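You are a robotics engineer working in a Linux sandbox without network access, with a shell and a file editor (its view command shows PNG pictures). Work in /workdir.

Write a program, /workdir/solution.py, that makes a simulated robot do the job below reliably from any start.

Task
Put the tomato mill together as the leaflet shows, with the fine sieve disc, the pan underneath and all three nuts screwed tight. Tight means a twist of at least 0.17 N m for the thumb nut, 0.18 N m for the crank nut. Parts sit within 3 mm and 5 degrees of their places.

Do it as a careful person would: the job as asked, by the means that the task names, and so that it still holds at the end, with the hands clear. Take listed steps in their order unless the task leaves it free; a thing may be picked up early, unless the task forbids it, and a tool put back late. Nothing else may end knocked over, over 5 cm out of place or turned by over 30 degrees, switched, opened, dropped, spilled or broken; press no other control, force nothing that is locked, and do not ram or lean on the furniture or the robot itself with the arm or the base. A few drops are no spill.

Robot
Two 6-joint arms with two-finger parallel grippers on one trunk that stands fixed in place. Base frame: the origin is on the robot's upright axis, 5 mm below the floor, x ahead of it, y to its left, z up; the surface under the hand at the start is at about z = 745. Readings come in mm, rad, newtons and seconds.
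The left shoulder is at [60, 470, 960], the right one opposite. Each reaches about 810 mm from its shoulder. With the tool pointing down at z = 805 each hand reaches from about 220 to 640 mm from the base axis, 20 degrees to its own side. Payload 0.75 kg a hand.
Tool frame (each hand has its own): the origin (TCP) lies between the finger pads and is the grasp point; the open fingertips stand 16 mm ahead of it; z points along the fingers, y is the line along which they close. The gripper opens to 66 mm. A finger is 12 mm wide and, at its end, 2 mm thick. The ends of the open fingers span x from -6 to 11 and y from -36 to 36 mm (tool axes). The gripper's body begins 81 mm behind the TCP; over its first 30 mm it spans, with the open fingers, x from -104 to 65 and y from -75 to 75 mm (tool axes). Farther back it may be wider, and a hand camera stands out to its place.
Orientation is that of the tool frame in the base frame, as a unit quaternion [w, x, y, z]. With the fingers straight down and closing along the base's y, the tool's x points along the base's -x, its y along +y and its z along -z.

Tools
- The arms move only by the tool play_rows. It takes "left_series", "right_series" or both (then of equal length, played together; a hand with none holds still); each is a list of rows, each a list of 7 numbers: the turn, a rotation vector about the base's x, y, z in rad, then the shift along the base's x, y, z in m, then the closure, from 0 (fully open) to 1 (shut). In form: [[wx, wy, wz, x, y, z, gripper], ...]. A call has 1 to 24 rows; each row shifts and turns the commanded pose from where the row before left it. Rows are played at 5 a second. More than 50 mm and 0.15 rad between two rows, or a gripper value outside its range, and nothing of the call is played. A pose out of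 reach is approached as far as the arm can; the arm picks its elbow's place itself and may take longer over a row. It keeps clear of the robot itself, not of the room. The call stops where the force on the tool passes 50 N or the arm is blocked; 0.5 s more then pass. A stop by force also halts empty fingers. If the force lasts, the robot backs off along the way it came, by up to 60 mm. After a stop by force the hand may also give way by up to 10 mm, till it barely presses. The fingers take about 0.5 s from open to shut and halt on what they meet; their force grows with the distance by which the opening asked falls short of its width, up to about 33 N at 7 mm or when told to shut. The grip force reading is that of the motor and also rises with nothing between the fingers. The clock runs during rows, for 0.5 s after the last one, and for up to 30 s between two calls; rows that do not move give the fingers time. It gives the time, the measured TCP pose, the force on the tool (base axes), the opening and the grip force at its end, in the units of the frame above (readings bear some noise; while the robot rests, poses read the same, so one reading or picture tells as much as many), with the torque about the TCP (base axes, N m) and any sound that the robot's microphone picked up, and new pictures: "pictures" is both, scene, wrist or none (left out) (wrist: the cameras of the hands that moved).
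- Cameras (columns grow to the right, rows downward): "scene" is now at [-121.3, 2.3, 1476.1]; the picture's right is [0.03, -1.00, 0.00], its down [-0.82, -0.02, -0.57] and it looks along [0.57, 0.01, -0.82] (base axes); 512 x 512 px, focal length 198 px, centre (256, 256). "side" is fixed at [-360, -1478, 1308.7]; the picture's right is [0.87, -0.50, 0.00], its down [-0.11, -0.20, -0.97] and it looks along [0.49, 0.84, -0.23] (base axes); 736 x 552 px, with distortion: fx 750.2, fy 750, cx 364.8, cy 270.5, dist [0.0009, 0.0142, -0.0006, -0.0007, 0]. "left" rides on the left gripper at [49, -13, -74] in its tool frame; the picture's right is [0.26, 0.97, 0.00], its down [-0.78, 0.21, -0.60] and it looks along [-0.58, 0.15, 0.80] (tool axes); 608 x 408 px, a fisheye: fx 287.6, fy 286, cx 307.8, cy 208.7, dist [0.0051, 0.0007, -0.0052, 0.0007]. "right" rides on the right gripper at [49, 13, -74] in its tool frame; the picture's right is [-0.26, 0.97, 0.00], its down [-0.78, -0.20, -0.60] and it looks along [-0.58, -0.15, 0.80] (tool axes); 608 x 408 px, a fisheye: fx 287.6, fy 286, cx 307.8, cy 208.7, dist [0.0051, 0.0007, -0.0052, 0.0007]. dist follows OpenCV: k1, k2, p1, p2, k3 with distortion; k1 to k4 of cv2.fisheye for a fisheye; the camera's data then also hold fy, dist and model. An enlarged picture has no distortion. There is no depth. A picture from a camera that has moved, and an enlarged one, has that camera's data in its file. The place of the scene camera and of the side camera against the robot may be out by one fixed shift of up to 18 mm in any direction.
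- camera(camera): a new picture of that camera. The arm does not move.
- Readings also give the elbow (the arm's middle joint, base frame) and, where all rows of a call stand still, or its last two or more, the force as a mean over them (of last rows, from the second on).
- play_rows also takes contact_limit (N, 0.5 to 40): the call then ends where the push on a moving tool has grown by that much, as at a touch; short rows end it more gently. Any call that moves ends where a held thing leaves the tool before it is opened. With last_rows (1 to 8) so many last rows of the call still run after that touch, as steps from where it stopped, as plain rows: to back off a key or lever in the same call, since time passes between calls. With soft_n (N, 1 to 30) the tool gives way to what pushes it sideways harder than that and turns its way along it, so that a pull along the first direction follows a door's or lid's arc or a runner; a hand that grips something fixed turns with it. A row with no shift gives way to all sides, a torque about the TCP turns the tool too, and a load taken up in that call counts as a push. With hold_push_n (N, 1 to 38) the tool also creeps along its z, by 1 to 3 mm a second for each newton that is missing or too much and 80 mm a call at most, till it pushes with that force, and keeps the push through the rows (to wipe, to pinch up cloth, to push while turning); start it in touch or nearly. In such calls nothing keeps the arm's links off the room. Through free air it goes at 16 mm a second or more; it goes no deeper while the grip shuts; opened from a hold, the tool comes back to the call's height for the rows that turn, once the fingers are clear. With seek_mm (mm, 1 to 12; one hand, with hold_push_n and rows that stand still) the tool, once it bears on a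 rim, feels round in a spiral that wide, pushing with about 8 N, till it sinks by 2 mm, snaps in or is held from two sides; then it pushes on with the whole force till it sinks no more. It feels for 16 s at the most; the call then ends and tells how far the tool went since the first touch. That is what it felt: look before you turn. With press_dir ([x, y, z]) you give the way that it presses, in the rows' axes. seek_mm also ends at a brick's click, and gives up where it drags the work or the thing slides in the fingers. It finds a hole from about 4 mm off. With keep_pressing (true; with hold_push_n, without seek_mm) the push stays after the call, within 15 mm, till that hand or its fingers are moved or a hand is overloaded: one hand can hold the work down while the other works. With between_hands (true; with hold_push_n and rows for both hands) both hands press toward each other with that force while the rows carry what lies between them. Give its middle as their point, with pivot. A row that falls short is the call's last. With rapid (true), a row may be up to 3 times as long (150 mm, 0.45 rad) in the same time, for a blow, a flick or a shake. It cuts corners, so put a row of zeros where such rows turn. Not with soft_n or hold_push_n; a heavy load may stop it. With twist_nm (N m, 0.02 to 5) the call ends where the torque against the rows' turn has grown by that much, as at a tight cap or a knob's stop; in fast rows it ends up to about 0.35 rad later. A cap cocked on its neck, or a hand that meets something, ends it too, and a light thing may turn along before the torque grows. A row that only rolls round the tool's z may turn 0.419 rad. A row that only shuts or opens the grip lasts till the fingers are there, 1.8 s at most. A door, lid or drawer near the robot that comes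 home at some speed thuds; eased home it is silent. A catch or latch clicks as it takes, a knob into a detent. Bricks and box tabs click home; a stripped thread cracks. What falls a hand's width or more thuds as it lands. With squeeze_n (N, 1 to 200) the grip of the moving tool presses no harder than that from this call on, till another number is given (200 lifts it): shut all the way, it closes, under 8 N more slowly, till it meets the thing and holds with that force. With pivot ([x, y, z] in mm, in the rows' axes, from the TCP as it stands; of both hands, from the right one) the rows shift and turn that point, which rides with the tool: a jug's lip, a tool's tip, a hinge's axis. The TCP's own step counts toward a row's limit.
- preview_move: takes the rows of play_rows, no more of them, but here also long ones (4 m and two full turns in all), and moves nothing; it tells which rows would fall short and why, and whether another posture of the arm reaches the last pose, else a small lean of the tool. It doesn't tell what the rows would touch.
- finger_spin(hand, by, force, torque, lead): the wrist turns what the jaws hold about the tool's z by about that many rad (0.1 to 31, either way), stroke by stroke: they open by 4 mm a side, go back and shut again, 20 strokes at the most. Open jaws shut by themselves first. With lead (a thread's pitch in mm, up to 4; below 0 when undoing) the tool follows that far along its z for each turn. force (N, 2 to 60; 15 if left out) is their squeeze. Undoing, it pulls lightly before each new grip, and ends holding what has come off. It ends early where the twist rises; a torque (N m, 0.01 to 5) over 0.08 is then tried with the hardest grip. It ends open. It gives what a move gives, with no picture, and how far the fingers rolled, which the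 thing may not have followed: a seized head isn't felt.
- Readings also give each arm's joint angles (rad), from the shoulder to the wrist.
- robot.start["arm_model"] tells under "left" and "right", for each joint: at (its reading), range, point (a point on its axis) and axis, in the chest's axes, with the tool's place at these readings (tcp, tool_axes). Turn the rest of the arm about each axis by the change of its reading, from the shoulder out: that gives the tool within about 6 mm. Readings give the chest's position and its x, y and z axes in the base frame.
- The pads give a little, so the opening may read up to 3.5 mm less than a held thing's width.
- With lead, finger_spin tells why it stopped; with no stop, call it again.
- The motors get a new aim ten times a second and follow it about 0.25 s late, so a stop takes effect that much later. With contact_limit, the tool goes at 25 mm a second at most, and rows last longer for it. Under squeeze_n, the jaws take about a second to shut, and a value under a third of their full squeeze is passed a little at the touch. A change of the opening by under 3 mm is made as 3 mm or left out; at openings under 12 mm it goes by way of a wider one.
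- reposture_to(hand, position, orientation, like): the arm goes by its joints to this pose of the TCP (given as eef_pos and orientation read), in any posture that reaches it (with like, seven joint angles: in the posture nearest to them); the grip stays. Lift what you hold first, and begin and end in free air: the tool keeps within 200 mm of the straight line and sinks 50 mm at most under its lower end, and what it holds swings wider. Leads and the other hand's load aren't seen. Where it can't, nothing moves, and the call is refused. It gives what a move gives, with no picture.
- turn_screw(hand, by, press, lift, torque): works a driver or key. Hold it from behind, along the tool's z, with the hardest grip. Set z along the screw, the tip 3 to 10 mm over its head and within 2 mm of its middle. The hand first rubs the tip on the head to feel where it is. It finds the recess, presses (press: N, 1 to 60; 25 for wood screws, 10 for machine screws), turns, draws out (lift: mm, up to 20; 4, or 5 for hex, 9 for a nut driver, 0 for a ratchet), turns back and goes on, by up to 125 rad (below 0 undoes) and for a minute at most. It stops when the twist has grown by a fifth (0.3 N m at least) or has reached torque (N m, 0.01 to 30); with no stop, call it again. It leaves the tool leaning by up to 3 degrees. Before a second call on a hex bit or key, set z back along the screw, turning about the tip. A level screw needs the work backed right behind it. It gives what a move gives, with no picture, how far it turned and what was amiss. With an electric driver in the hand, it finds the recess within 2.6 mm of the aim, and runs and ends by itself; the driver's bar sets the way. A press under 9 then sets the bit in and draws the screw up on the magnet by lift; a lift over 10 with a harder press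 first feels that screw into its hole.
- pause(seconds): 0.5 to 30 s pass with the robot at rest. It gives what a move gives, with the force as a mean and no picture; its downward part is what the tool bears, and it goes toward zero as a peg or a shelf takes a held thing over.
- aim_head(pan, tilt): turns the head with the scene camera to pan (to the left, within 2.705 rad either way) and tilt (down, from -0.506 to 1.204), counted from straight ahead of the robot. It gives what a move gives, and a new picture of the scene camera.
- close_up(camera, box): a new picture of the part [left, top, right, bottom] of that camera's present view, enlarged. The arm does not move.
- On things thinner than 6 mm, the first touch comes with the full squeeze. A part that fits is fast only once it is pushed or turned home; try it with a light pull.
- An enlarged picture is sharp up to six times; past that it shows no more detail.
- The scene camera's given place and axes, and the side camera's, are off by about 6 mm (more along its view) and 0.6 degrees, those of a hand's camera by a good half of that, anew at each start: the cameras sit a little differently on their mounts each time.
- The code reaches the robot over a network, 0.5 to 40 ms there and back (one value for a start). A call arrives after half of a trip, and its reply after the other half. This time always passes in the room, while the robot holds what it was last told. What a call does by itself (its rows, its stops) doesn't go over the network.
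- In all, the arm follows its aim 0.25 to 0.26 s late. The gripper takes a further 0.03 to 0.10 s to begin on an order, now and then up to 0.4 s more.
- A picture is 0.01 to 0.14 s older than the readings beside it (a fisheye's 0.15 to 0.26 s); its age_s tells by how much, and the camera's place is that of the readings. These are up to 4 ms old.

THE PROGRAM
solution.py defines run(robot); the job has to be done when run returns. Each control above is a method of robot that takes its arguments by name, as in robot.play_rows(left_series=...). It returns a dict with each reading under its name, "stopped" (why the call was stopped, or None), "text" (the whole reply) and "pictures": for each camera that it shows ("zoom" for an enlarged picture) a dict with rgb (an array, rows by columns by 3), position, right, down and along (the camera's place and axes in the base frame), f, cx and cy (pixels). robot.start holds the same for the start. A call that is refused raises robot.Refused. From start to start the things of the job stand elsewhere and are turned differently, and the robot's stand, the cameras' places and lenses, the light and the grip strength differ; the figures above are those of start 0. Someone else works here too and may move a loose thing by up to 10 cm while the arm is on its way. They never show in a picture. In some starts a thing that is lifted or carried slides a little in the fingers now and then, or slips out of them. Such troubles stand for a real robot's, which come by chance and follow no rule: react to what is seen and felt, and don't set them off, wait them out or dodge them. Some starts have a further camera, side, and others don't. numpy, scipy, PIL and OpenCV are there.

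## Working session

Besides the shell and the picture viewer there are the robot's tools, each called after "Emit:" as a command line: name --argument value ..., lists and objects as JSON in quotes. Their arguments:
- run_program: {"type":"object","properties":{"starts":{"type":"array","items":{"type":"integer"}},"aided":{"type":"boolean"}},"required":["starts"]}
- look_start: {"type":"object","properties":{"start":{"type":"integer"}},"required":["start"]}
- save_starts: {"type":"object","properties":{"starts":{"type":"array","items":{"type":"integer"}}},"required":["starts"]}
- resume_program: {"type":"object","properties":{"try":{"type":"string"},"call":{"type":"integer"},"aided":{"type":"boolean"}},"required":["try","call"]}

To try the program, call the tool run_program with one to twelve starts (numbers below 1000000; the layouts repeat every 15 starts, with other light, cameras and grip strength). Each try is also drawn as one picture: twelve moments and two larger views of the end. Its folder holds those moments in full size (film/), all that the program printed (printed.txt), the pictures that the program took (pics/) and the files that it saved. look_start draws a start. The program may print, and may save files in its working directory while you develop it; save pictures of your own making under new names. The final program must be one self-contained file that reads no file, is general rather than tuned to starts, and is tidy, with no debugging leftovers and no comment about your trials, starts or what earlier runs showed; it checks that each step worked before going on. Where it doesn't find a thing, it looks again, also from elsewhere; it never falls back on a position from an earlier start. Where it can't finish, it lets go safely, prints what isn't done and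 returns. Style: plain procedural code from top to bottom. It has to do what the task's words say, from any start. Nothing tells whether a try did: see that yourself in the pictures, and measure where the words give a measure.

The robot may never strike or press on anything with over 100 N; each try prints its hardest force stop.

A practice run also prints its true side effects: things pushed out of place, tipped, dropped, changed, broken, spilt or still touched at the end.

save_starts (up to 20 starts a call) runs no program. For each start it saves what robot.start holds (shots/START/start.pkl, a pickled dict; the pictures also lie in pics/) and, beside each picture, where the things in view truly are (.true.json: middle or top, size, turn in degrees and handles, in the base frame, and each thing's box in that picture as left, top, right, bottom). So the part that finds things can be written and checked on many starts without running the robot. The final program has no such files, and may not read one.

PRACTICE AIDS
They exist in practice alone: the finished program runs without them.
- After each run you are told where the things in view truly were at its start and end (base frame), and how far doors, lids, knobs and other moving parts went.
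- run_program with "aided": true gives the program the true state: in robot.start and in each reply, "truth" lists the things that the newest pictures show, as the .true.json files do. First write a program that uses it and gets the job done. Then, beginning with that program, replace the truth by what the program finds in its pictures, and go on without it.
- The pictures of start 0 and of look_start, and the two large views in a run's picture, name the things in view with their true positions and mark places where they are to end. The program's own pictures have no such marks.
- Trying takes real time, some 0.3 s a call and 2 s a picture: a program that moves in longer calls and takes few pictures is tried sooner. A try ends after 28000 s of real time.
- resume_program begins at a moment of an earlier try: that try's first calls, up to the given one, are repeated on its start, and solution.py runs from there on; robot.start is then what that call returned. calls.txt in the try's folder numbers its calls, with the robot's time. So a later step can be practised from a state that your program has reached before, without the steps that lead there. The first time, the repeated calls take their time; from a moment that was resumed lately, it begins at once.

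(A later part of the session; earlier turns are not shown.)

```bash
cd /workdir && ls -la . src dev runs && wc -l src/*
```

```text
.:
total 96
drwxr-xr-x  9 agent agent  4096 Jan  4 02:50 .
drwxr-xr-x 22 root  root   4096 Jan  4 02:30 ..
drwxr-xr-x  2 agent agent  4096 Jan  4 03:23 __pycache__
drwxr-xr-x  2 agent agent  4096 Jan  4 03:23 dev
drwxr-xr-x  2 agent agent  4096 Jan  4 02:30 pics
drwxr-xr-x 25 agent agent  4096 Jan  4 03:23 runs
drwxr-xr-x 22 agent agent  4096 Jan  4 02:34 shots
-rw-r--r--  1 agent agent 55565 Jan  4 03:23 solution.py
drwxr-xr-x  2 agent agent  4096 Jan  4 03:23 src
drwxr-xr-x  3 agent agent  4096 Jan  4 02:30 start0

dev:
total 128
drwxr-xr-x 2 agent agent 4096 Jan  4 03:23 .
drwxr-xr-x 9 agent agent 4096 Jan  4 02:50 ..
-rw-r--r-- 1 agent agent 2264 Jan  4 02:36 base0.py
-rwxr-xr-x 1 agent agent  259 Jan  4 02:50 build.sh
-rw-r--r-- 1 agent agent 3131 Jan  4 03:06 caltest.py
-rw-r--r-- 1 agent agent  627 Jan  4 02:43 data.py
-rw-r--r-- 1 agent agent 1934 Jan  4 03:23 devtools.py
-rw-r--r-- 1 agent agent 4317 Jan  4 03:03 dims.py
-rw-r--r-- 1 agent agent  822 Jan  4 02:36 e1.py
-rw-r--r-- 1 agent agent  936 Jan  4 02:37 e2.py
-rw-r--r-- 1 agent agent  846 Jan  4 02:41 e3.py
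-rw-r--r-- 1 agent agent 1049 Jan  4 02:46 e4.py
-rw-r--r-- 1 agent agent 1568 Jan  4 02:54 e5.py
-rw-r--r-- 1 agent agent   62 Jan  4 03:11 e6.py
-rw-r--r-- 1 agent agent 1086 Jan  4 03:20 e7.py
-rw-r--r-- 1 agent agent  448 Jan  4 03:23 e8.py
-rw-r--r-- 1 agent agent 2522 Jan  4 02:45 fitkin.py
-rw-r--r-- 1 agent agent 2297 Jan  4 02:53 fric.py
-rw-r--r-- 1 agent agent 1384 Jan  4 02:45 kin.py
-rw-r--r-- 1 agent agent  720 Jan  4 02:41 kin0.py
-rw-r--r-- 1 agent agent  988 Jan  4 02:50 log.py
-rw-r--r-- 1 agent agent  652 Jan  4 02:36 mont.py
-rw-r--r-- 1 agent agent 2774 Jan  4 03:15 off.py
-rw-r--r-- 1 agent agent  709 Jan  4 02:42 ortho.py
-rw-r--r-- 1 agent agent 1037 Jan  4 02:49 plot.py
-rw-r--r-- 1 agent agent  793 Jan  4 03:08 recal.py
-rwxr-xr-x 1 agent agent  433 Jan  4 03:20 res.sh
-rw-r--r-- 1 agent agent 3636 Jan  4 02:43 sfm.py
-rw-r--r-- 1 agent agent  532 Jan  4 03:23 show.py
-rw-r--r-- 1 agent agent  779 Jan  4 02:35 tab.py
-rw-r--r-- 1 agent agent  817 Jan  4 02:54 trace.py

runs:
total 100
drwxr-xr-x 25 agent agent 4096 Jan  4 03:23 .
drwxr-xr-x  9 agent agent 4096 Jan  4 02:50 ..
drwxr-xr-x  3 agent agent 4096 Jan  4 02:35 002_start1
drwxr-xr-x  4 agent agent 4096 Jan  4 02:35 003_start0
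drwxr-xr-x  4 agent agent 4096 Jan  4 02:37 004_start0
drwxr-xr-x  4 agent agent 4096 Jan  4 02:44 005_start0
drwxr-xr-x  4 agent agent 4096 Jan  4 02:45 005_start15
drwxr-xr-x  4 agent agent 4096 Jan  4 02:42 006_start0
drwxr-xr-x  4 agent agent 4096 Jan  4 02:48 007_start1
drwxr-xr-x  4 agent agent 4096 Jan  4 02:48 007_start2
drwxr-xr-x  4 agent agent 4096 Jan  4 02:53 008_start0
drwxr-xr-x  4 agent agent 4096 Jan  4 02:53 008_start13
drwxr-xr-x  4 agent agent 4096 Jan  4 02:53 008_start6
drwxr-xr-x  4 agent agent 4096 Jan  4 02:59 009_start0
drwxr-xr-x  4 agent agent 4096 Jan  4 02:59 009_start5
drwxr-xr-x  4 agent agent 4096 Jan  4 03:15 010_start0
drwxr-xr-x  4 agent agent 4096 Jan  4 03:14 010_start1
drwxr-xr-x  4 agent agent 4096 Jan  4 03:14 010_start2
drwxr-xr-x  4 agent agent 4096 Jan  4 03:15 010_start3
drwxr-xr-x  4 agent agent 4096 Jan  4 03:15 010_start4
drwxr-xr-x  4 agent agent 4096 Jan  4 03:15 010_start5
drwxr-xr-x  4 agent agent 4096 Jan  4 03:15 010_start6
drwxr-xr-x  4 agent agent 4096 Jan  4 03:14 010_start7
drwxr-xr-x  4 agent agent 4096 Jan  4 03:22 011_start0
drwxr-xr-x  4 agent agent 4096 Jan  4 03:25 012_start0

src:
total 68
drwxr-xr-x 2 agent agent 4096 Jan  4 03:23 .
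drwxr-xr-x 9 agent agent 4096 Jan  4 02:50 ..
-rw-r--r-- 1 agent agent 9033 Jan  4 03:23 10_arm.py
-rw-r--r-- 1 agent agent 9714 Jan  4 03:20 20_camera.py
-rw-r--r-- 1 agent agent 2646 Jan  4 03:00 30_shapes.py
-rw-r--r-- 1 agent agent 1871 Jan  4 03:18 31_parts.py
-rw-r--r-- 1 agent agent 9536 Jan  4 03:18 40_see.py
-rw-r--r-- 1 agent agent 2305 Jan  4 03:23 50_find.py
-rw-r--r-- 1 agent agent 5560 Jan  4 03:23 60_handle.py
-rw-r--r-- 1 agent agent 1965 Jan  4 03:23 70_steps.py
  263 src/10_arm.py
  195 src/20_camera.py
   70 src/30_shapes.py
   29 src/31_parts.py
  188 src/40_see.py
   43 src/50_find.py
  139 src/60_handle.py
   49 src/70_steps.py
  976 total
```

```bash
cd /workdir && cat src/10_arm.py src/20_camera.py
```

```text
import cv2
import numpy as np
from scipy.optimize import least_squares
from scipy.spatial import ConvexHull
from scipy.spatial.transform import Rotation

HANDS = ('left', 'right')
CAMERAS = HANDS + ('scene',)
SIDE = {'left': 1, 'right': -1}
UP = np.array([0., 0., 1.])
MIDDLE = np.array([480., 0., 745.])

# The arms, in mm.
SHOULDER = {hand: np.array([60., 470. * SIDE[hand], 960.]) for hand in HANDS}
UPPER_ARM = np.array([59.55, 0., 300.])
FOREARM, WRIST = 300., 199.8

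# What the program knows: the robot, its newest readings, the calibration and where the things are.
S = {}


class Trouble(Exception):
    """A step did not work out."""


# ---------------------------------------------------------------- poses (4 x 4 matrices, mm)

def shift(x, y=None, z=None):
    T = np.eye(4)
    T[:3, 3] = x if y is None else (x, y, z)
    return T


def turn(vector):
    T = np.eye(4)
    T[:3, :3] = cv2.Rodrigues(np.array(vector, float))[0]
    return T


def rx(degrees):
    return turn([np.radians(degrees), 0, 0])


def ry(degrees):
    return turn([0, np.radians(degrees), 0])


def rz(degrees):
    return turn([0, 0, np.radians(degrees)])


def inv(T):
    return np.linalg.inv(T)


def norm(v):
    return np.linalg.norm(v, axis=-1)


def unit(v):
    return v / np.maximum(norm(v), 1e-9)[..., None]


def apply(T, points):
    return np.asarray(points, float) @ T[:3, :3].T + T[:3, 3]


def wrap(degrees, period=360):
    return (degrees + period / 2) % period - period / 2


def bearing(v):
    return np.degrees(np.arctan2(v[1], v[0]))


def yaw_of(T):
    return bearing([T[0, 0] + T[1, 1], T[1, 0] - T[0, 1]])


def tilt_of(T):
    return np.degrees(np.arccos(np.clip(T[2, 2], -1, 1)))


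def between(A, B):
    """The turn and the shift, along the base's axes, that lead from A to B."""
    return np.r_[Rotation.from_matrix(B[:3, :3] @ A[:3, :3].T).as_rotvec(), B[:3, 3] - A[:3, 3]]


def stepped(T, step):
    """T turned about its own origin and shifted, along the base's axes."""
    N = turn(step[:3]) @ T
    N[:3, 3] = T[:3, 3] + step[3:6]
    return N


def raised(T, height):
    return shift(0, 0, height) @ T


def tool_pose(point, heading, lean=0., roll=0.):
    """The tool at a point. Its camera looks toward the heading and its fingers lean that way; then it rolls."""
    return shift(point) @ rz(heading) @ ry(-lean) @ rz(roll) @ ry(180)


# ---------------------------------------------------------------- kinematics

def forward(hand, q):
    a = np.degrees(q)
    return (shift(SHOULDER[hand]) @ rz(a[0]) @ ry(a[1]) @ shift(UPPER_ARM) @ ry(a[2]) @ shift(0, 0, FOREARM)
            @ rz(a[3]) @ ry(a[4]) @ rz(a[5]) @ shift(0, 0, WRIST))


def inverse(hand, T):
    wrist = T[:3, 3] - WRIST * T[:3, 2] - SHOULDER[hand]
    upper, crook = norm(UPPER_ARM), np.arctan2(UPPER_ARM[0], UPPER_ARM[2])
    bend = np.arccos(np.clip((wrist @ wrist - upper ** 2 - FOREARM ** 2) / (2 * upper * FOREARM), -1, 1))
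    waist = np.arctan2(wrist[1], wrist[0])
    shoulder = (np.arctan2(norm(wrist[:2]), wrist[2]) - crook
                - np.arctan2(FOREARM * np.sin(bend), upper + FOREARM * np.cos(bend)))
    M = (turn([0, 0, waist]) @ turn([0, shoulder + bend + crook, 0])).T @ T
    return np.array([waist, shoulder, bend + crook, np.arctan2(M[1, 2], M[0, 2]),
                     np.arccos(np.clip(M[2, 2], -1, 1)), np.arctan2(M[2, 1], -M[2, 0])])


def true_pose(hand, q):
    """Where the tool truly is when the joints read q."""
    return S['base'][hand] @ forward(hand, q + S['offsets'][hand])


def joints_for(hand, T):
    """What the joints read when the tool truly is at T."""
    return inverse(hand, inv(S['base'][hand]) @ T) - S['offsets'][hand]


def reachable(hand, T):
    q = joints_for(hand, T)
    return q[1] < 1.17 and 0.5 < q[2] < 2.9 and abs(q[3]) < 2 and 0.35 < q[4] < 2.12 and abs(q[5]) < 2.85


def slack(q):
    """How far the command leads each joint while it turns backward and forward, from weight and friction."""
    load = 1.3 * np.cos(q[1]) + 6.6 * np.sin(q[1]) + 3.9 * np.sin(q[1] + q[2])
    return np.array([[-1.5, -3 - 3.7 * load, -16, -3, -4, -3], [1.5, -2, -3, 3, 4, 3]]) / 1000


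def read_pose(hand):
    w, x, y, z = S['now'][hand + '_orientation']
    return shift(S['now'][hand + '_eef_pos']) @ turn(Rotation.from_quat([x, y, z, w]).as_rotvec())


def joints(hand):
    return inverse(hand, read_pose(hand))


def tool(hand):
    return true_pose(hand, joints(hand))


def gap(hand):
    return S['now'][hand + '_finger_gap']


# ---------------------------------------------------------------- moving

def play(hand, aims, rest=0, **options):
    """Commands a series of joint angles, a row or more each, and notes how far the joints stay behind."""
    last = forward(hand, joints(hand) + S['lag'][hand])
    rows = []
    for q in aims:
        pose = forward(hand, q)
        step = between(last, pose)
        count = int(max(norm(step[:3]) / 0.148, norm(step[3:]) / 49)) + 1
        rows += [np.r_[step[:3] / count, step[3:] / count / 1000, S['closure'][hand]].tolist()] * count
        last = pose
    rows += [[0.] * 6 + [S['closure'][hand]]] * rest
    for first in range(0, len(rows), 24):
        S['now'] = S['robot'].play_rows(**{hand + '_series': rows[first:first + 24]}, **options)
        if S['now']['stopped'] or 'out of reach' in S['now']['text']:
            S['lag'][hand] = slack(joints(hand)).mean(0)
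            raise Trouble('the %s arm stopped: %s' % (hand, S['now']['stopped'] or 'out of reach'))
    S['lag'][hand] = inverse(hand, last) - joints(hand)


def move(hand, *poses, speed=30., rest=0, straight=True, touching=False):
    """Goes through the poses at so many mm a row, in straight lines or by its joints, leading each by its slack."""
    last = tool(hand)
    path = [joints(hand)]
    for pose in poses:
        step, start = between(last, pose), path[-1]
        change = joints_for(hand, pose) - start
        angle = norm(step[:3]) if straight else abs(change).max()
        count = int(max(norm(step[3:]) / speed, angle / min(0.125, speed / 120))) + 1
        shares = list(np.arange(1, count + 1) / count)
        if norm(step[3:]) / count > 10:
            shares[-1:] = [1 - 0.4 / count, 1 - 0.1 / count, 1]
        path += [joints_for(hand, stepped(last, step * k)) if straight else start + change * k for k in shares]
        last = pose
    lead, aims = S['lag'][hand], []
    for before, q in zip(path, path[1:]):
        lead = np.clip(lead + (q - before) * [1, 6, 2, 1, 1, 1], *slack(q))
        aims.append(q + lead)
    play(hand, aims, rest)
    if not touching:
        S['lag'][hand] += 0.6 * (np.clip(S['lag'][hand], *slack(path[-1])) - S['lag'][hand])


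def relax(hand):
    """Takes the push off what the hand touches."""
    q = joints(hand)
    play(hand, [q + slack(q).mean(0)])


def eased(hand, T):
    """The pose, leaned away from the shoulder as little as brings it within reach."""
    across = np.cross(unit((T[:3, 3] - SHOULDER[hand]) * [1, 1, 0]), UP)
    for lean in sorted(range(-60, 70), key=abs):
        pose = stepped(T, np.r_[across * np.radians(lean), 0, 0, 0])
        if reachable(hand, pose):
            return pose
    raise Trouble('the %s arm cannot reach there' % hand)


def travel(hand, goal, height, speed=35.):
    """Goes up to a height over the table, across, and down to the goal."""
    start, end = (eased(hand, raised(T, max(S['table'] + height - T[2, 3], 0))) for T in (tool(hand), goal))
    if start[2, 3] > tool(hand)[2, 3] + 3:
        move(hand, start, speed=speed)
    move(hand, end, speed=speed, straight=False)
    if end[2, 3] > goal[2, 3]:
        move(hand, goal, speed=speed)


def settle(hand, goal, within=0.7, height=1.2, tilt=0.8, point=(0, 0, 0), tries=7):
    """Trims the tool onto the goal. The shoulder sticks, so the other joints make the small corrections."""
    target = goal @ shift(point)
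    weights = 1 / np.r_[np.radians([tilt, tilt, tilt / 2]), within, within, height]
    free = [0, 2, 3, 4, 5]
    for attempt in range(tries):
        q = joints(hand)
        here = tool(hand) @ shift(point)
        error = between(here, target) * weights
        if max(norm(error[:3]), norm(error[3:5]), abs(error[5])) < 1:
            break
        J = np.array([between(here, true_pose(hand, q + 1e-4 * np.eye(6)[j]) @ shift(point)) * weights / 1e-4
                      for j in free]).T
        change = np.zeros(6)
        change[free] = np.linalg.lstsq(J, error, rcond=None)[0]
        if norm(error - J @ change[free]) > 0.8 and attempt < tries - 2:
            move(hand, goal, speed=3)
            continue
        lag = S['lag'][hand]
        back, ahead = slack(q)
        lead = np.clip(lag + change / 2, np.minimum(back, lag), np.maximum(ahead, lag))
        play(hand, [q + 0.8 * change + lead])


def jaws(hand, opening, squeeze=200):
    """Opens the fingers to so many mm, or shuts them at 0."""
    S['closure'][hand] = float(np.clip(1 - opening / 66, 0, 1))
    play(hand, [], rest=2, squeeze_n=squeeze)
    return gap(hand)


# ---------------------------------------------------------------- cameras

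def given_place(picture):
    axes = np.c_[picture['right'], picture['down'], picture['along']]
    return shift(picture['position']) @ turn(Rotation.from_matrix(axes).as_rotvec())


def camera_place(camera, given):
    """Where a camera truly is, from where it is said to be."""
    if camera == 'scene':
        return S['base'][camera] @ given
    mount = S['mount'][camera]
    return true_pose(camera, inverse(camera, given @ inv(mount))) @ mount @ S['askew'][camera]


def snap(camera, box):
    picture = S['robot'].close_up(camera=camera, box=[int(round(v)) for v in box])['pictures']['zoom']
    given = given_place(picture)
    return {'camera': camera, 'rgb': np.ascontiguousarray(picture['rgb'], np.uint8), 'f': picture['f'],
            'centre': np.array([picture['cx'], picture['cy']]) - 0.5,
            'given': given, 'place': camera_place(camera, given),
            'hands': [(tool(hand), gap(hand)) for hand in HANDS]}


def look(camera, point, radius):
    """An enlarged picture of what lies within the radius round a point."""
    lens = S['lens'][camera]
    given = given_place(lens) if camera == 'scene' else read_pose(camera) @ S['mount'][camera]
    x, y, z = apply(inv(camera_place(camera, given)), point)
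    if camera == 'scene':
        middle, half = np.array([x, y]) / z, radius / z
    else:
        middle, half = unit(np.array([x, y])) * np.arctan2(np.hypot(x, y), z), np.arctan(radius / norm([x, y, z]))
    size = np.array(lens['rgb'].shape[1::-1])
    half = np.clip(half * lens['f'], size[0] / 12, size[1] / 2 - 4)
    middle = np.clip(middle * lens['f'] + [lens['cx'], lens['cy']], half, size - half)
    return snap(camera, np.r_[middle - half, middle + half])


def scene_tiles():
    lens = S['lens']['scene']
    size = 2 * round(lens['f'] / 4)
    corners = [np.round([lens['cx'] + i * size, lens['cy'] + j * size]) for j in (-1, 0) for i in (-1.5, -0.5, 0.5)]
    return [snap('scene', np.r_[corner, corner + size]) for corner in corners]


def survey():
    """One large picture of the whole table, from enlarged pictures of the scene camera."""
    tiles = scene_tiles()
    return dict(tiles[0], rgb=np.vstack([np.hstack([tile['rgb'] for tile in row]) for row in (tiles[:3], tiles[3:])]))


def project(view, points):
    local = (points - view['place'][:3, 3]) @ view['place'][:3, :3]
    return local[..., :2] / np.maximum(local[..., 2:], 1.) * view['f'] + view['centre']


def rays(view, pixels):
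    flat = (np.atleast_2d(pixels) - view['centre']) / view['f']
    return unit(np.c_[flat, np.ones(len(flat))]) @ view['place'][:3, :3].T


# ---------------------------------------------------------------- calibration

def parked(hand):
    return tool_pose([300, 480 * SIDE[hand], 1060], 0)


def matched_spots(views):
    """Pairs of pictures, with the pixels at which both show the same spots."""
    sift = cv2.SIFT_create(1800, contrastThreshold=0.008, enable_precise_upscale=True)
    found, pairs = [], []
    for view in views:
        dark = (cv2.GaussianBlur(view['rgb'].max(2), (0, 0), 2) < 75).astype(np.uint8)
        robot = cv2.dilate(cv2.erode(dark, np.ones((15, 15))), np.ones((31, 31)))
        keys, marks = sift.detectAndCompute(cv2.cvtColor(view['rgb'], cv2.COLOR_RGB2GRAY), 1 - robot)
        if len(keys) > 20:
            found.append((view, np.array([key.pt for key in keys]), np.sqrt(marks / marks.sum(1, keepdims=True))))
    for index, (a, pixels_a, marks_a) in enumerate(found):
        for b, pixels_b, marks_b in found[:index]:
            if a['camera'] == b['camera'] == 'scene':
                continue
            alike = marks_a @ marks_b.T
            own, partner = np.arange(len(alike)), alike.argmax(1)
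            best, mutual = alike.max(1), alike.argmax(0)[partner] == own
            alike[own, partner] = 0
            clear = mutual & (1 - best < 0.6 * (1 - alike.max(1)))
            if clear.sum() < 16:
                continue
            at_a, at_b = pixels_a[clear], pixels_b[partner[clear]]
            agree = cv2.findEssentialMat((at_a - a['centre']) / a['f'], (at_b - b['centre']) / b['f'], np.eye(3),
                                         cv2.RANSAC, 0.999, 0.004)[1]
            if agree is not None and agree.sum() >= 14:
                pairs.append((a, b, at_a[agree.ravel() > 0], at_b[agree.ravel() > 0]))
    return pairs


def table_plane(pairs):
    """The lowest level that many matched spots lie on, as its slopes and its height in the middle of the work."""
    spots = []
    for a, b, at_a, at_b in pairs:
        ray_a, ray_b = rays(a, at_a), rays(b, at_b)
        across = np.cross(ray_a, ray_b)
        reach = (np.cross(b['place'][:3, 3] - a['place'][:3, 3], ray_b) * across).sum(1) / (norm(across) ** 2 + 1e-12)
        spots += list((a['place'][:3, 3] + reach[:, None] * ray_a)[norm(across) > 0.25])
    spots = np.array(spots)
    spots = spots[(norm(spots[:, :2] - MIDDLE[:2]) < 600) & (abs(spots[:, 2] - MIDDLE[2]) < 40)]
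    terms = np.c_[spots[:, :2] - MIDDLE[:2], np.ones(len(spots))]
    _, cell, crowd = np.unique(spots[:, :2] // 30, axis=0, return_inverse=True, return_counts=True)
    weights = 1 / (crowd[cell.ravel()] + 2)
    slopes = np.linspace(-0.012, 0.012, 13)
    planes = np.array([(a, b, z) for a in slopes for b in slopes for z in np.arange(-30, 30) + MIDDLE[2]])
    scores = [weights @ (np.exp(-0.5 * above ** 2) - 3. * (abs(above + 10) < 3))
              for above in (spots[:, 2] - terms @ plane for plane in planes)]
    plane = planes[np.argmax(scores)]
    for _ in range(5):
        near = np.sqrt(weights) * np.exp(-0.15 * (spots[:, 2] - terms @ plane) ** 2)
        plane = np.linalg.lstsq(terms * near[:, None], spots[:, 2] * near, rcond=None)[0]
    return plane


def solve_calibration(views):
    """Finds how the arms stand, their joints' offsets and the cameras' seats that make all pictures agree."""
    pairs = matched_spots(views)
    for camera in CAMERAS:
        if sum(len(at) for a, b, at, _ in pairs if camera in (a['camera'], b['camera'])) < 150:
            raise Trouble('the %s camera shows too little to calibrate by' % camera)
    pivots = (MIDDLE, MIDDLE, S['lens']['scene']['position'])
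    spread = np.r_[[0.015, 0.015, 0.02, 12, 12, 12] * 3, [1e-6, 0.01, 0.015, 0.05, 0.05, 0.05] * 2,
                   [0.006, 0.006, 0.006, 3, 3, 6] * 2]

    def misses(x):
        values = (x * spread).reshape(7, 6)
        S['base'] = {camera: stepped(shift(pivot), step) @ inv(shift(pivot))
                     for camera, pivot, step in zip(CAMERAS, pivots, values)}
        S['offsets'] = dict(zip(HANDS, values[3:]))
        S['askew'] = {hand: stepped(np.eye(4), step) for hand, step in zip(HANDS, values[5:])}
        for view in views:
            view['place'] = camera_place(view['camera'], view['given'])
        out = [np.repeat(x / 3, 16)]
        for hand in HANDS:
            usual = tool_pose([400, 250 * SIDE[hand], 850], 0)
            out.append(np.repeat((true_pose(hand, inverse(hand, usual)) - usual)[:3, 3] / 8, 16))
        for a, b, at_a, at_b in pairs:
            base = unit(a['place'][:3, 3] - b['place'][:3, 3])
            ray_a, ray_b = rays(a, at_a), rays(b, at_b)
            across_a, across_b = np.cross(base, ray_a), np.cross(base, ray_b)
            out.append((across_a * ray_b).sum(1) / np.hypot(norm(across_a), norm(across_b)) / 0.001)
        return np.concatenate(out)

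    x = least_squares(misses, np.zeros(len(spread)), loss='soft_l1', f_scale=3, max_nfev=8).x
    x = least_squares(misses, x, loss='cauchy', max_nfev=12).x
    if np.median(abs(misses(x))) > 1.5:
        raise Trouble('the pictures do not agree on a calibration')
    rise_x, rise_y, S['table'] = table_plane(pairs)
    for camera in CAMERAS:
        S['base'][camera] = shift(MIDDLE) @ turn([-rise_y, rise_x, 0]) @ shift(-MIDDLE) @ S['base'][camera]
    print('calib', len(pairs), np.degrees([rise_x, rise_y]), S['table'])  # DEV


def calibration_views(hand, drift):
    """Pictures of the work from postures that move every joint."""
    views = []
    for x, y, z, heading, lean, roll in (
            (330, 400, 1000, -25, 10, 0), (440, 400, 940, -25, 0, -55), (480, 300, 960, -25, 20, -80),
            (470, 220, 990, -30, 20, 50), (400, 300, 930, 20, 0, 0), (330, 250, 900, -35, 15, 25),
            (300, 120, 930, -70, 15, 80), (290, 30, 970, -55, 0, 30), (350, 130, 1000, -20, 25, -25),
            (400, 230, 1020, -50, -10, 0)):
        side = SIDE[hand]
        move(hand, tool_pose([x - drift, y * side, z + drift], heading * side, lean, roll * side), speed=40, rest=3)
        views.append(snap(hand, [104, 4, 504, 404]))
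    move(hand, parked(hand), speed=45)
    return views


def calibrate(robot):
    S.update(robot=robot, now=robot.start, lens=dict(robot.start['pictures']), closure=dict.fromkeys(HANDS, 0.),
             base=dict.fromkeys(CAMERAS, np.eye(4)), offsets=dict.fromkeys(HANDS, np.zeros(6)),
             askew=dict.fromkeys(HANDS, np.eye(4)))
    S['lag'] = {hand: slack(joints(hand)).mean(0) for hand in HANDS}
    S['mount'] = {hand: inv(read_pose(hand)) @ given_place(S['lens'][hand]) for hand in HANDS}
    for hand in HANDS:
        move(hand, parked(hand), speed=45)
    S['lens']['scene'] = robot.aim_head(pan=0., tilt=0.85)['pictures']['scene']
    views = []
    for drift in (0, 15, 30):
        views += calibration_views('left', drift) + calibration_views('right', drift)
        try:
            solve_calibration(views + scene_tiles())
            return views
        except Trouble as trouble:
            print(trouble)
    raise Trouble('the arms and cameras could not be calibrated')
```

```bash
cd /workdir && cat src/30_shapes.py src/31_parts.py src/40_see.py
```

```text
# ---------------------------------------------------------------- shapes
# A shape is a list of edges, of round sides (their outline depends on the view) and of solids that hide edges.

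def path(points, spacing=1.5):
    points = np.array(points, float)
    along = np.r_[0, np.cumsum(norm(np.diff(points, axis=0)))]
    count = int(np.clip(along[-1] / spacing, 2, 3 * np.sqrt(along[-1]) + 20))
    stops = np.array([np.interp(np.linspace(0, along[-1], 2 * count + 1), along, axis) for axis in points.T]).T
    return [('edge', stops[1::2], unit(np.diff(stops[::2], axis=0)))]


def circle(r, z, x=0., y=0., start=0., end=360., count=120):
    a = np.radians(np.linspace(start, end, count + 1))
    return np.c_[x + r * np.cos(a), y + r * np.sin(a), z + 0 * a]


def ring(r, z, x=0., y=0.):
    return path(circle(r, z, x, y), min(1.5, r / 3))


def oblong(x0, x1, y0, y1, z):
    corners = [(x0, y0, z), (x1, y0, z), (x1, y1, z), (x0, y1, z)]
    return sum((path([corners[k - 1], corners[k]]) for k in range(4)), [])


def solid(*points):
    points = np.vstack(points)
    return [('solid', np.unique(ConvexHull(points).equations.round(5), axis=0), points)]


def block(x0, x1, y0, y1, z0, z1):
    return solid([(x, y, z) for x in (x0, x1) for y in (y0, y1) for z in (z0, z1)])


def box(x0, x1, y0, y1, z0, z1):
    posts = sum((path([(x, y, z0), (x, y, z1)]) for x in (x0, x1) for y in (y0, y1)), [])
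    return oblong(x0, x1, y0, y1, z0) + oblong(x0, x1, y0, y1, z1) + posts + block(x0, x1, y0, y1, z0, z1)


def side(r0, z0, r1, z1, x=0., y=0.):
    count = int(np.clip((z1 - z0) / 1.5, 2, 20))
    share = (np.arange(count) + 0.5) / count
    return [('side', np.c_[x + 0 * share, y + 0 * share, z0 + (z1 - z0) * share],
             (r0 + (r1 - r0) * share, (r1 - r0) / (z1 - z0)))]


def rod(r, z0, z1, x=0., y=0.):
    return side(r, z0, r, z1, x, y) + solid(circle(r, z0, x, y, count=24), circle(r, z1, x, y, count=24))


def drum(r, z0, z1, x=0., y=0.):
    return rod(r, z0, z1, x, y) + ring(r, z0, x, y) + ring(r, z1, x, y)


def wall(r0, z0, r1, z1, thickness):
    rims = ((r0, z0), (r0 - thickness, z0), (r1, z1), (r1 - thickness, z1))
    return sum((solid(*[circle(r, z, 0, 0, a, a + 20, 2) for r, z in rims]) for a in range(0, 360, 20)),
               side(r0, z0, r1, z1))


def blade(r, start, end, z0, z1):
    rim = circle(r, np.linspace(z0, z1, 15), 0, 0, start, end, 14)
    root = rim * [0.22, 0.22, 1]
    shape = path(rim) + path([root[0], rim[0]]) + path([root[-1], rim[-1]])
    for k in range(14):
        top = np.r_[rim[k:k + 2], root[k:k + 2]]
        shape += solid(top, top - 1.5 * UP)
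    return shape


# Each thing stands on its origin, with x pointing away from its front; sizes are scaled to what is seen.
STUD = 87.35
SHAPES = {
    'frame': box(-66, 66, -85, 85, 1.3, 6.6) + ring(51.8, 9) + ring(55.3, 70.6) + ring(44.2, 71.8)
    + wall(55.3, 70.6, 55.3, 89, 3.5) + wall(55.3, 89, 75, 145.6, 3.7) + ring(75, 145.6) + ring(71.3, 145.6)
    + sum((rod(4.3, 8, 95, 33.1 * i, 74 * j) for i in (-1, 1) for j in (-1, 1)), [])
    + sum((box(-12, 12, 75 * j, 100.5 * j, 138.2, 145) + rod(2.8, 145, 163.4, 0, STUD * j)
           + ring(2.2, 164.4, 0, STUD * j) for j in (-1, 1)), []),
    'pan': wall(48.3, 2.5, 51.8, 41, 2) + ring(52.2, 43.2) + ring(48.3, 2.4) + box(-127.5, -53, -7.9, 7.9, 30, 39.7)
    + solid(circle(48, 0, count=18), circle(48, 2, count=18)),
    'disc': rod(50.8, 0, 2) + ring(50.8, 1.6) + drum(8.55, 2, 17.2) + ring(5, 17.2),
    'rotor': drum(10.4, 13.7, 32.6) + rod(5.67, 32.6, 78) + ring(5.67, 78) + box(-3.25, 3.25, -3.25, 3.25, 79, 89.6)
    + rod(2.75, 89.6, 99) + ring(2.2, 100) + blade(46.4, -89, 190, 0.8, 28.8),
    'spring': rod(8.85, 1.5, 31) + ring(8.85, 31) + ring(7.05, 31) + ring(8.85, 1.5),
    'bar': box(-12.25, 12.25, -100.6, 100.6, 0.3, 7.4) + ring(6.3, 7.4) + ring(3.55, 7.4, 0, STUD)
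    + ring(3.55, 7.4, 0, -STUD),
    'thumb nut': drum(11.8, 3.7, 13.2) + ring(3.1, 13.2),
    'crank': drum(10.1, 0, 11.2) + oblong(-3.55, 3.55, -3.55, 3.55, 11.7) + box(-65.2, -10, -6.2, 6.2, 0.4, 4.2)
    + rod(10.35, 8, 32, -58.1),
    'crank nut': drum(12.35, 0, 14.3) + ring(10.45, 16.2),
}
TEXTURES = {'spring': sum((ring(8.9, z) for z in (9, 16, 23)), [])}
ROUND = ('disc', 'spring', 'thumb nut', 'crank nut')

# The ranges of log(red / green) and log(green / blue).
TINTS = {'grey': ([-0.2, -0.2], [0.3, 0.35]), 'frame': ([0.3, -0.3], [1.3, 0.7]),
         'crank': ([-0.1, -0.1], [0.4, 0.7]), 'thumb nut': ([0., 0.45], [0.7, 2.5])}


# ---------------------------------------------------------------- fitting shapes to pictures

FINGER = solid([(-4.2, 0, 16), (8.4, 0, 16), (-4.2, 2, 16), (8.4, 2, 16), (-15, 0, -60), (24, 0, -60),
                (-15, 38, -60), (24, 38, -60)])
PALM = block(-35, 35, -75, 75, -200, -81)


def sized(T):
    return T @ np.diag([S['scale']] * 3 + [1])


def hidden(points, eye, shape, T, margin):
    """Which of the points the shape hides from the eye."""
    points, eye = apply(inv(T), points), apply(inv(T), eye)
    out = np.zeros(len(points), bool)
    for kind, planes, _ in shape:
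        if kind == 'solid':
            start = points @ planes[:, :3].T + planes[:, 3] - margin
            slope = (eye - points) @ planes[:, :3].T
            cross = -start / np.where(abs(slope) < 1e-9, 1e-9, slope)
            out |= np.where(slope < 0, cross, 0).max(1, initial=0) < np.where(slope >= 0, cross, 1).min(1, initial=1)
    return out


def outline(view, shape, T, others=()):
    """The points and directions, in the shape's own frame, of the edges that a picture should show."""
    eye = view['place'][:3, 3]
    points, directions = [], []
    for kind, at, more in shape:
        if kind == 'edge':
            points.append(at)
            directions.append(more)
        elif kind == 'side':
            radius, slope = more
            toward = apply(inv(sized(T)), eye) - at[0]
            cosine = (radius[0] + slope * toward[2]) / max(norm(toward[:2]), 1e-6)
            for way in (-1, 1) if abs(cosine) < 1 else ():
                outward = rz(bearing(toward) + way * np.degrees(np.arccos(cosine)))[:3, 0]
                points.append(at + radius[:, None] * outward)
                directions.append(np.tile(unit(UP + slope * outward), (len(at), 1)))
    points, directions = np.vstack(points), np.vstack(directions)
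    world = apply(sized(T), points)
    blocked = hidden(world, eye, shape, sized(T), -0.15)
    for other, place in others:
        blocked |= hidden(world, eye, other, sized(place), -0.15)
    for place, opening in view['hands']:
        blocked |= hidden(world, eye, PALM, place, 0)
        for way in (-1, 1):
            blocked |= hidden(world, eye, FINGER, place @ np.diag([1, way, 1, 1]) @ shift(0, opening / 2, 0), 0.7)
    return points[~blocked], directions[~blocked]


def in_picture(view, T, points, directions):
    """The pixels of edge points, the edges' normals there, and which of them lie inside the picture."""
    pixels = project(view, apply(sized(T), points))
    along = project(view, apply(sized(T), points + 0.1 * directions)) - pixels
    inside = ((pixels > 4) & (pixels < np.subtract(view['rgb'].shape[1::-1], 5))).all(1)
    return pixels, unit(along[:, ::-1] * [1, -1]), inside


def pixels_per_mm(view, point):
    return view['f'] / max(apply(inv(view['place']), point)[2], 10.)


def sample(image, pixels):
    flat = pixels.reshape(-1, pixels.shape[-2], 2).astype(np.float32)
    return cv2.remap(image, flat, None, cv2.INTER_LINEAR).reshape(pixels.shape[:-1] + image.shape[2:])


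def slopes(view):
    """The picture's colour gradient as its products xx, xy and yy."""
    if 'slopes' not in view:
        tones = cv2.GaussianBlur(np.log(view['rgb'].astype(np.float32) + 30), (0, 0), 1.1)
        tones = 2.5 * tones - 1.5 * tones.mean(2, keepdims=True)
        gx, gy = cv2.Sobel(tones, -1, 1, 0) / 8, cv2.Sobel(tones, -1, 0, 1) / 8
        view['slopes'] = np.dstack([(gx * gx).mean(2), (gx * gy).mean(2), (gy * gy).mean(2)])
    return view['slopes']


def edge_field(view, blur):
    """The doubled direction of the nearest edge at each pixel, of length 1 where the edge is plain."""
    key = ('field', round(blur, 1))
    if key not in view:
        xx, xy, yy = cv2.GaussianBlur(slopes(view), (0, 0), blur).transpose(2, 0, 1)
        view[key] = np.dstack([xx - yy, 2 * xy]) / (xx + yy + np.float32(0.0005 / np.hypot(1, blur)))[..., None]
    return view[key]


def agreement(view, pixels, normals, blur):
    field = sample(edge_field(view, max(blur, 0.6)), pixels)
    return field[..., 0] * (normals[..., 0] ** 2 - normals[..., 1] ** 2) + field[..., 1] * 2 * normals.prod(-1)


def scan(view, shape, T, reach, step, turns=(0,), others=()):
    """Slides and turns a shape over the level it stands on; gives the best score and its pose."""
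    spots = np.arange(-reach, reach + step / 2, step)
    offsets = np.array([(x, y, 0) for x in spots for y in spots])
    best = (-1, T)
    for angle in turns:
        pose = T @ rz(angle)
        points, directions = outline(view, shape, pose, others)
        _, normals, inside = in_picture(view, pose, points, directions)
        use = np.nonzero(inside)[0][::1 + inside.sum() // 250]
        if len(use) < 12:
            continue
        pixels = project(view, apply(sized(pose), points[use]) + offsets[:, None])
        scores = agreement(view, pixels, normals[use], 0.4 * step * pixels_per_mm(view, T[:3, 3])).mean(1)
        if scores.max() > best[0]:
            best = (scores.max(), shift(offsets[scores.argmax()]) @ pose)
    return best


def nearest_edges(view, pixels, normals, reach):
    """How far along each normal the likeliest edge lies, in pixels, and how plain it is."""
    steps = np.arange(-np.ceil(2 * reach), np.ceil(2 * reach) + 0.1)
    xx, xy, yy = sample(slopes(view), pixels[:, None] + steps[:, None] * normals[:, None]).transpose(2, 0, 1)
    nx, ny = normals.T[:, :, None]
    across = np.sqrt(np.maximum((xx - yy) * (nx * nx - ny * ny) + 4 * xy * nx * ny, 0))
    left, middle, right = across[:, :-2], across[:, 1:-1], across[:, 2:]
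    plain = np.where((middle >= left) & (middle > right), middle ** 2 / (middle ** 2 + 0.02 ** 2), 0)
    pick = np.arange(len(pixels)), (plain * middle ** 0.3 * np.exp(-0.5 * (steps[1:-1] / reach) ** 2)).argmax(1)
    fraction = (right - left)[pick] / np.maximum(2 * (2 * middle - left - right)[pick], 1e-9)
    return steps[1:-1][pick[1]] + np.clip(fraction, -0.5, 0.5), plain[pick]


def fit(views, shape, T, spread, others=(), reach=1.5, expected=None, growth=1e-9):
    """Fits a shape's edges to pictures. The spread tells how far it may turn (degrees) and shift (mm) from
    the expected pose, along its own axes; with growth, the common scale of all things is fitted too.
    Gives the share of its edges that were found, and its pose."""
    expected = T if expected is None else expected
    spread = np.r_[np.radians(spread[:3]), spread[3:], growth]
    nudges = [stepped(np.eye(4), 1e-4 * e) for e in np.eye(6)] + [np.diag([1.0001] * 3 + [1])]
    found = 0
    for index, width in enumerate(np.geomspace(reach, 0.2, 7)):
        if index in (0, 3):
            outlines = [outline(view, shape, T, others) for view in views]
        rows, misses, hits = [np.diag(1 / spread)], [-np.r_[between(np.eye(4), inv(expected) @ T), 0] / spread], []
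        for view, (points, directions) in zip(views, outlines):
            pixels, normals, inside = in_picture(view, T, points, directions)
            if inside.sum() < 6:
                continue
            points, pixels, normals = points[inside], pixels[inside], normals[inside]
            zoom = pixels_per_mm(view, apply(sized(T), points.mean(0)))
            window = max(width * zoom, 1.5)
            miss, plain = nearest_edges(view, pixels, normals, window)
            J = np.array([((project(view, apply(sized(T @ nudge), points)) - pixels) * normals).sum(1) / 1e-4
                          for nudge in nudges]).T
            weight = np.sqrt(plain / (1 + (miss / (0.7 * window)) ** 2)) / max(0.5 * zoom, 1.5)
            rows.append(J * weight[:, None])
            misses.append(miss * weight)
            hits.append(np.sqrt(plain) * (abs(miss) < max(0.35 * zoom, 1.2)))
        if sum(map(len, hits)) < 12:
            return 0., T
        step = np.linalg.lstsq(np.vstack(rows), np.concatenate(misses), rcond=None)[0]
        T = T @ stepped(np.eye(4), step)
        S['scale'] *= 1 + step[6]
        found = np.concatenate(hits).mean()
    return found, T


def tint_miss(view, name, T):
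    """How far the colour of what covers a thing's place is from that thing's colour."""
    mask = np.zeros(view['rgb'].shape[:2], np.uint8)
    for kind, _, corners in SHAPES[name]:
        if kind == 'solid':
            cv2.fillConvexPoly(mask, cv2.convexHull(project(view, apply(sized(T), corners)).astype(np.int32)), 1)
    if mask.sum() < 20:
        return 1.
    red, green, blue = np.log(view['rgb'][mask > 0] + 10.).mean(0)
    low, high = TINTS.get(name, TINTS['grey'])
    tint = np.array([red - green, green - blue])
    return norm(tint - np.clip(tint, low, high))


def sightings(view, name, places, reach, step, turns, others=()):
    """The likeliest poses of a thing near the given places, each with its score, the best first."""
    shape = SHAPES[name] + TEXTURES.get(name, [])
    rough = sorted((scan(view, shape, T, reach, step, turns, others) for T in places), key=lambda seen: -seen[0])
    rough = sorted(rough[:30], key=lambda seen: tint_miss(view, name, seen[1]) - seen[0])
    out = []
    for _, T in rough[:6]:
        T = scan(view, shape, T, step, step / 3, (-4, -2, 0, 2, 4) if len(turns) > 1 else (0,), others)[1]
        found, T = fit([view], SHAPES[name], T, [0.01, 0.01, 3, 5, 5, 0.01], others)
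        if all(norm(T[:3, 3] - other[:3, 3]) > 15 for _, other in out):
            out.append(((found + scan(view, shape, T, 0, 1, (0,), others)[0]) / 2 - tint_miss(view, name, T), T))
    return sorted(out, key=lambda seen: -seen[0])
```

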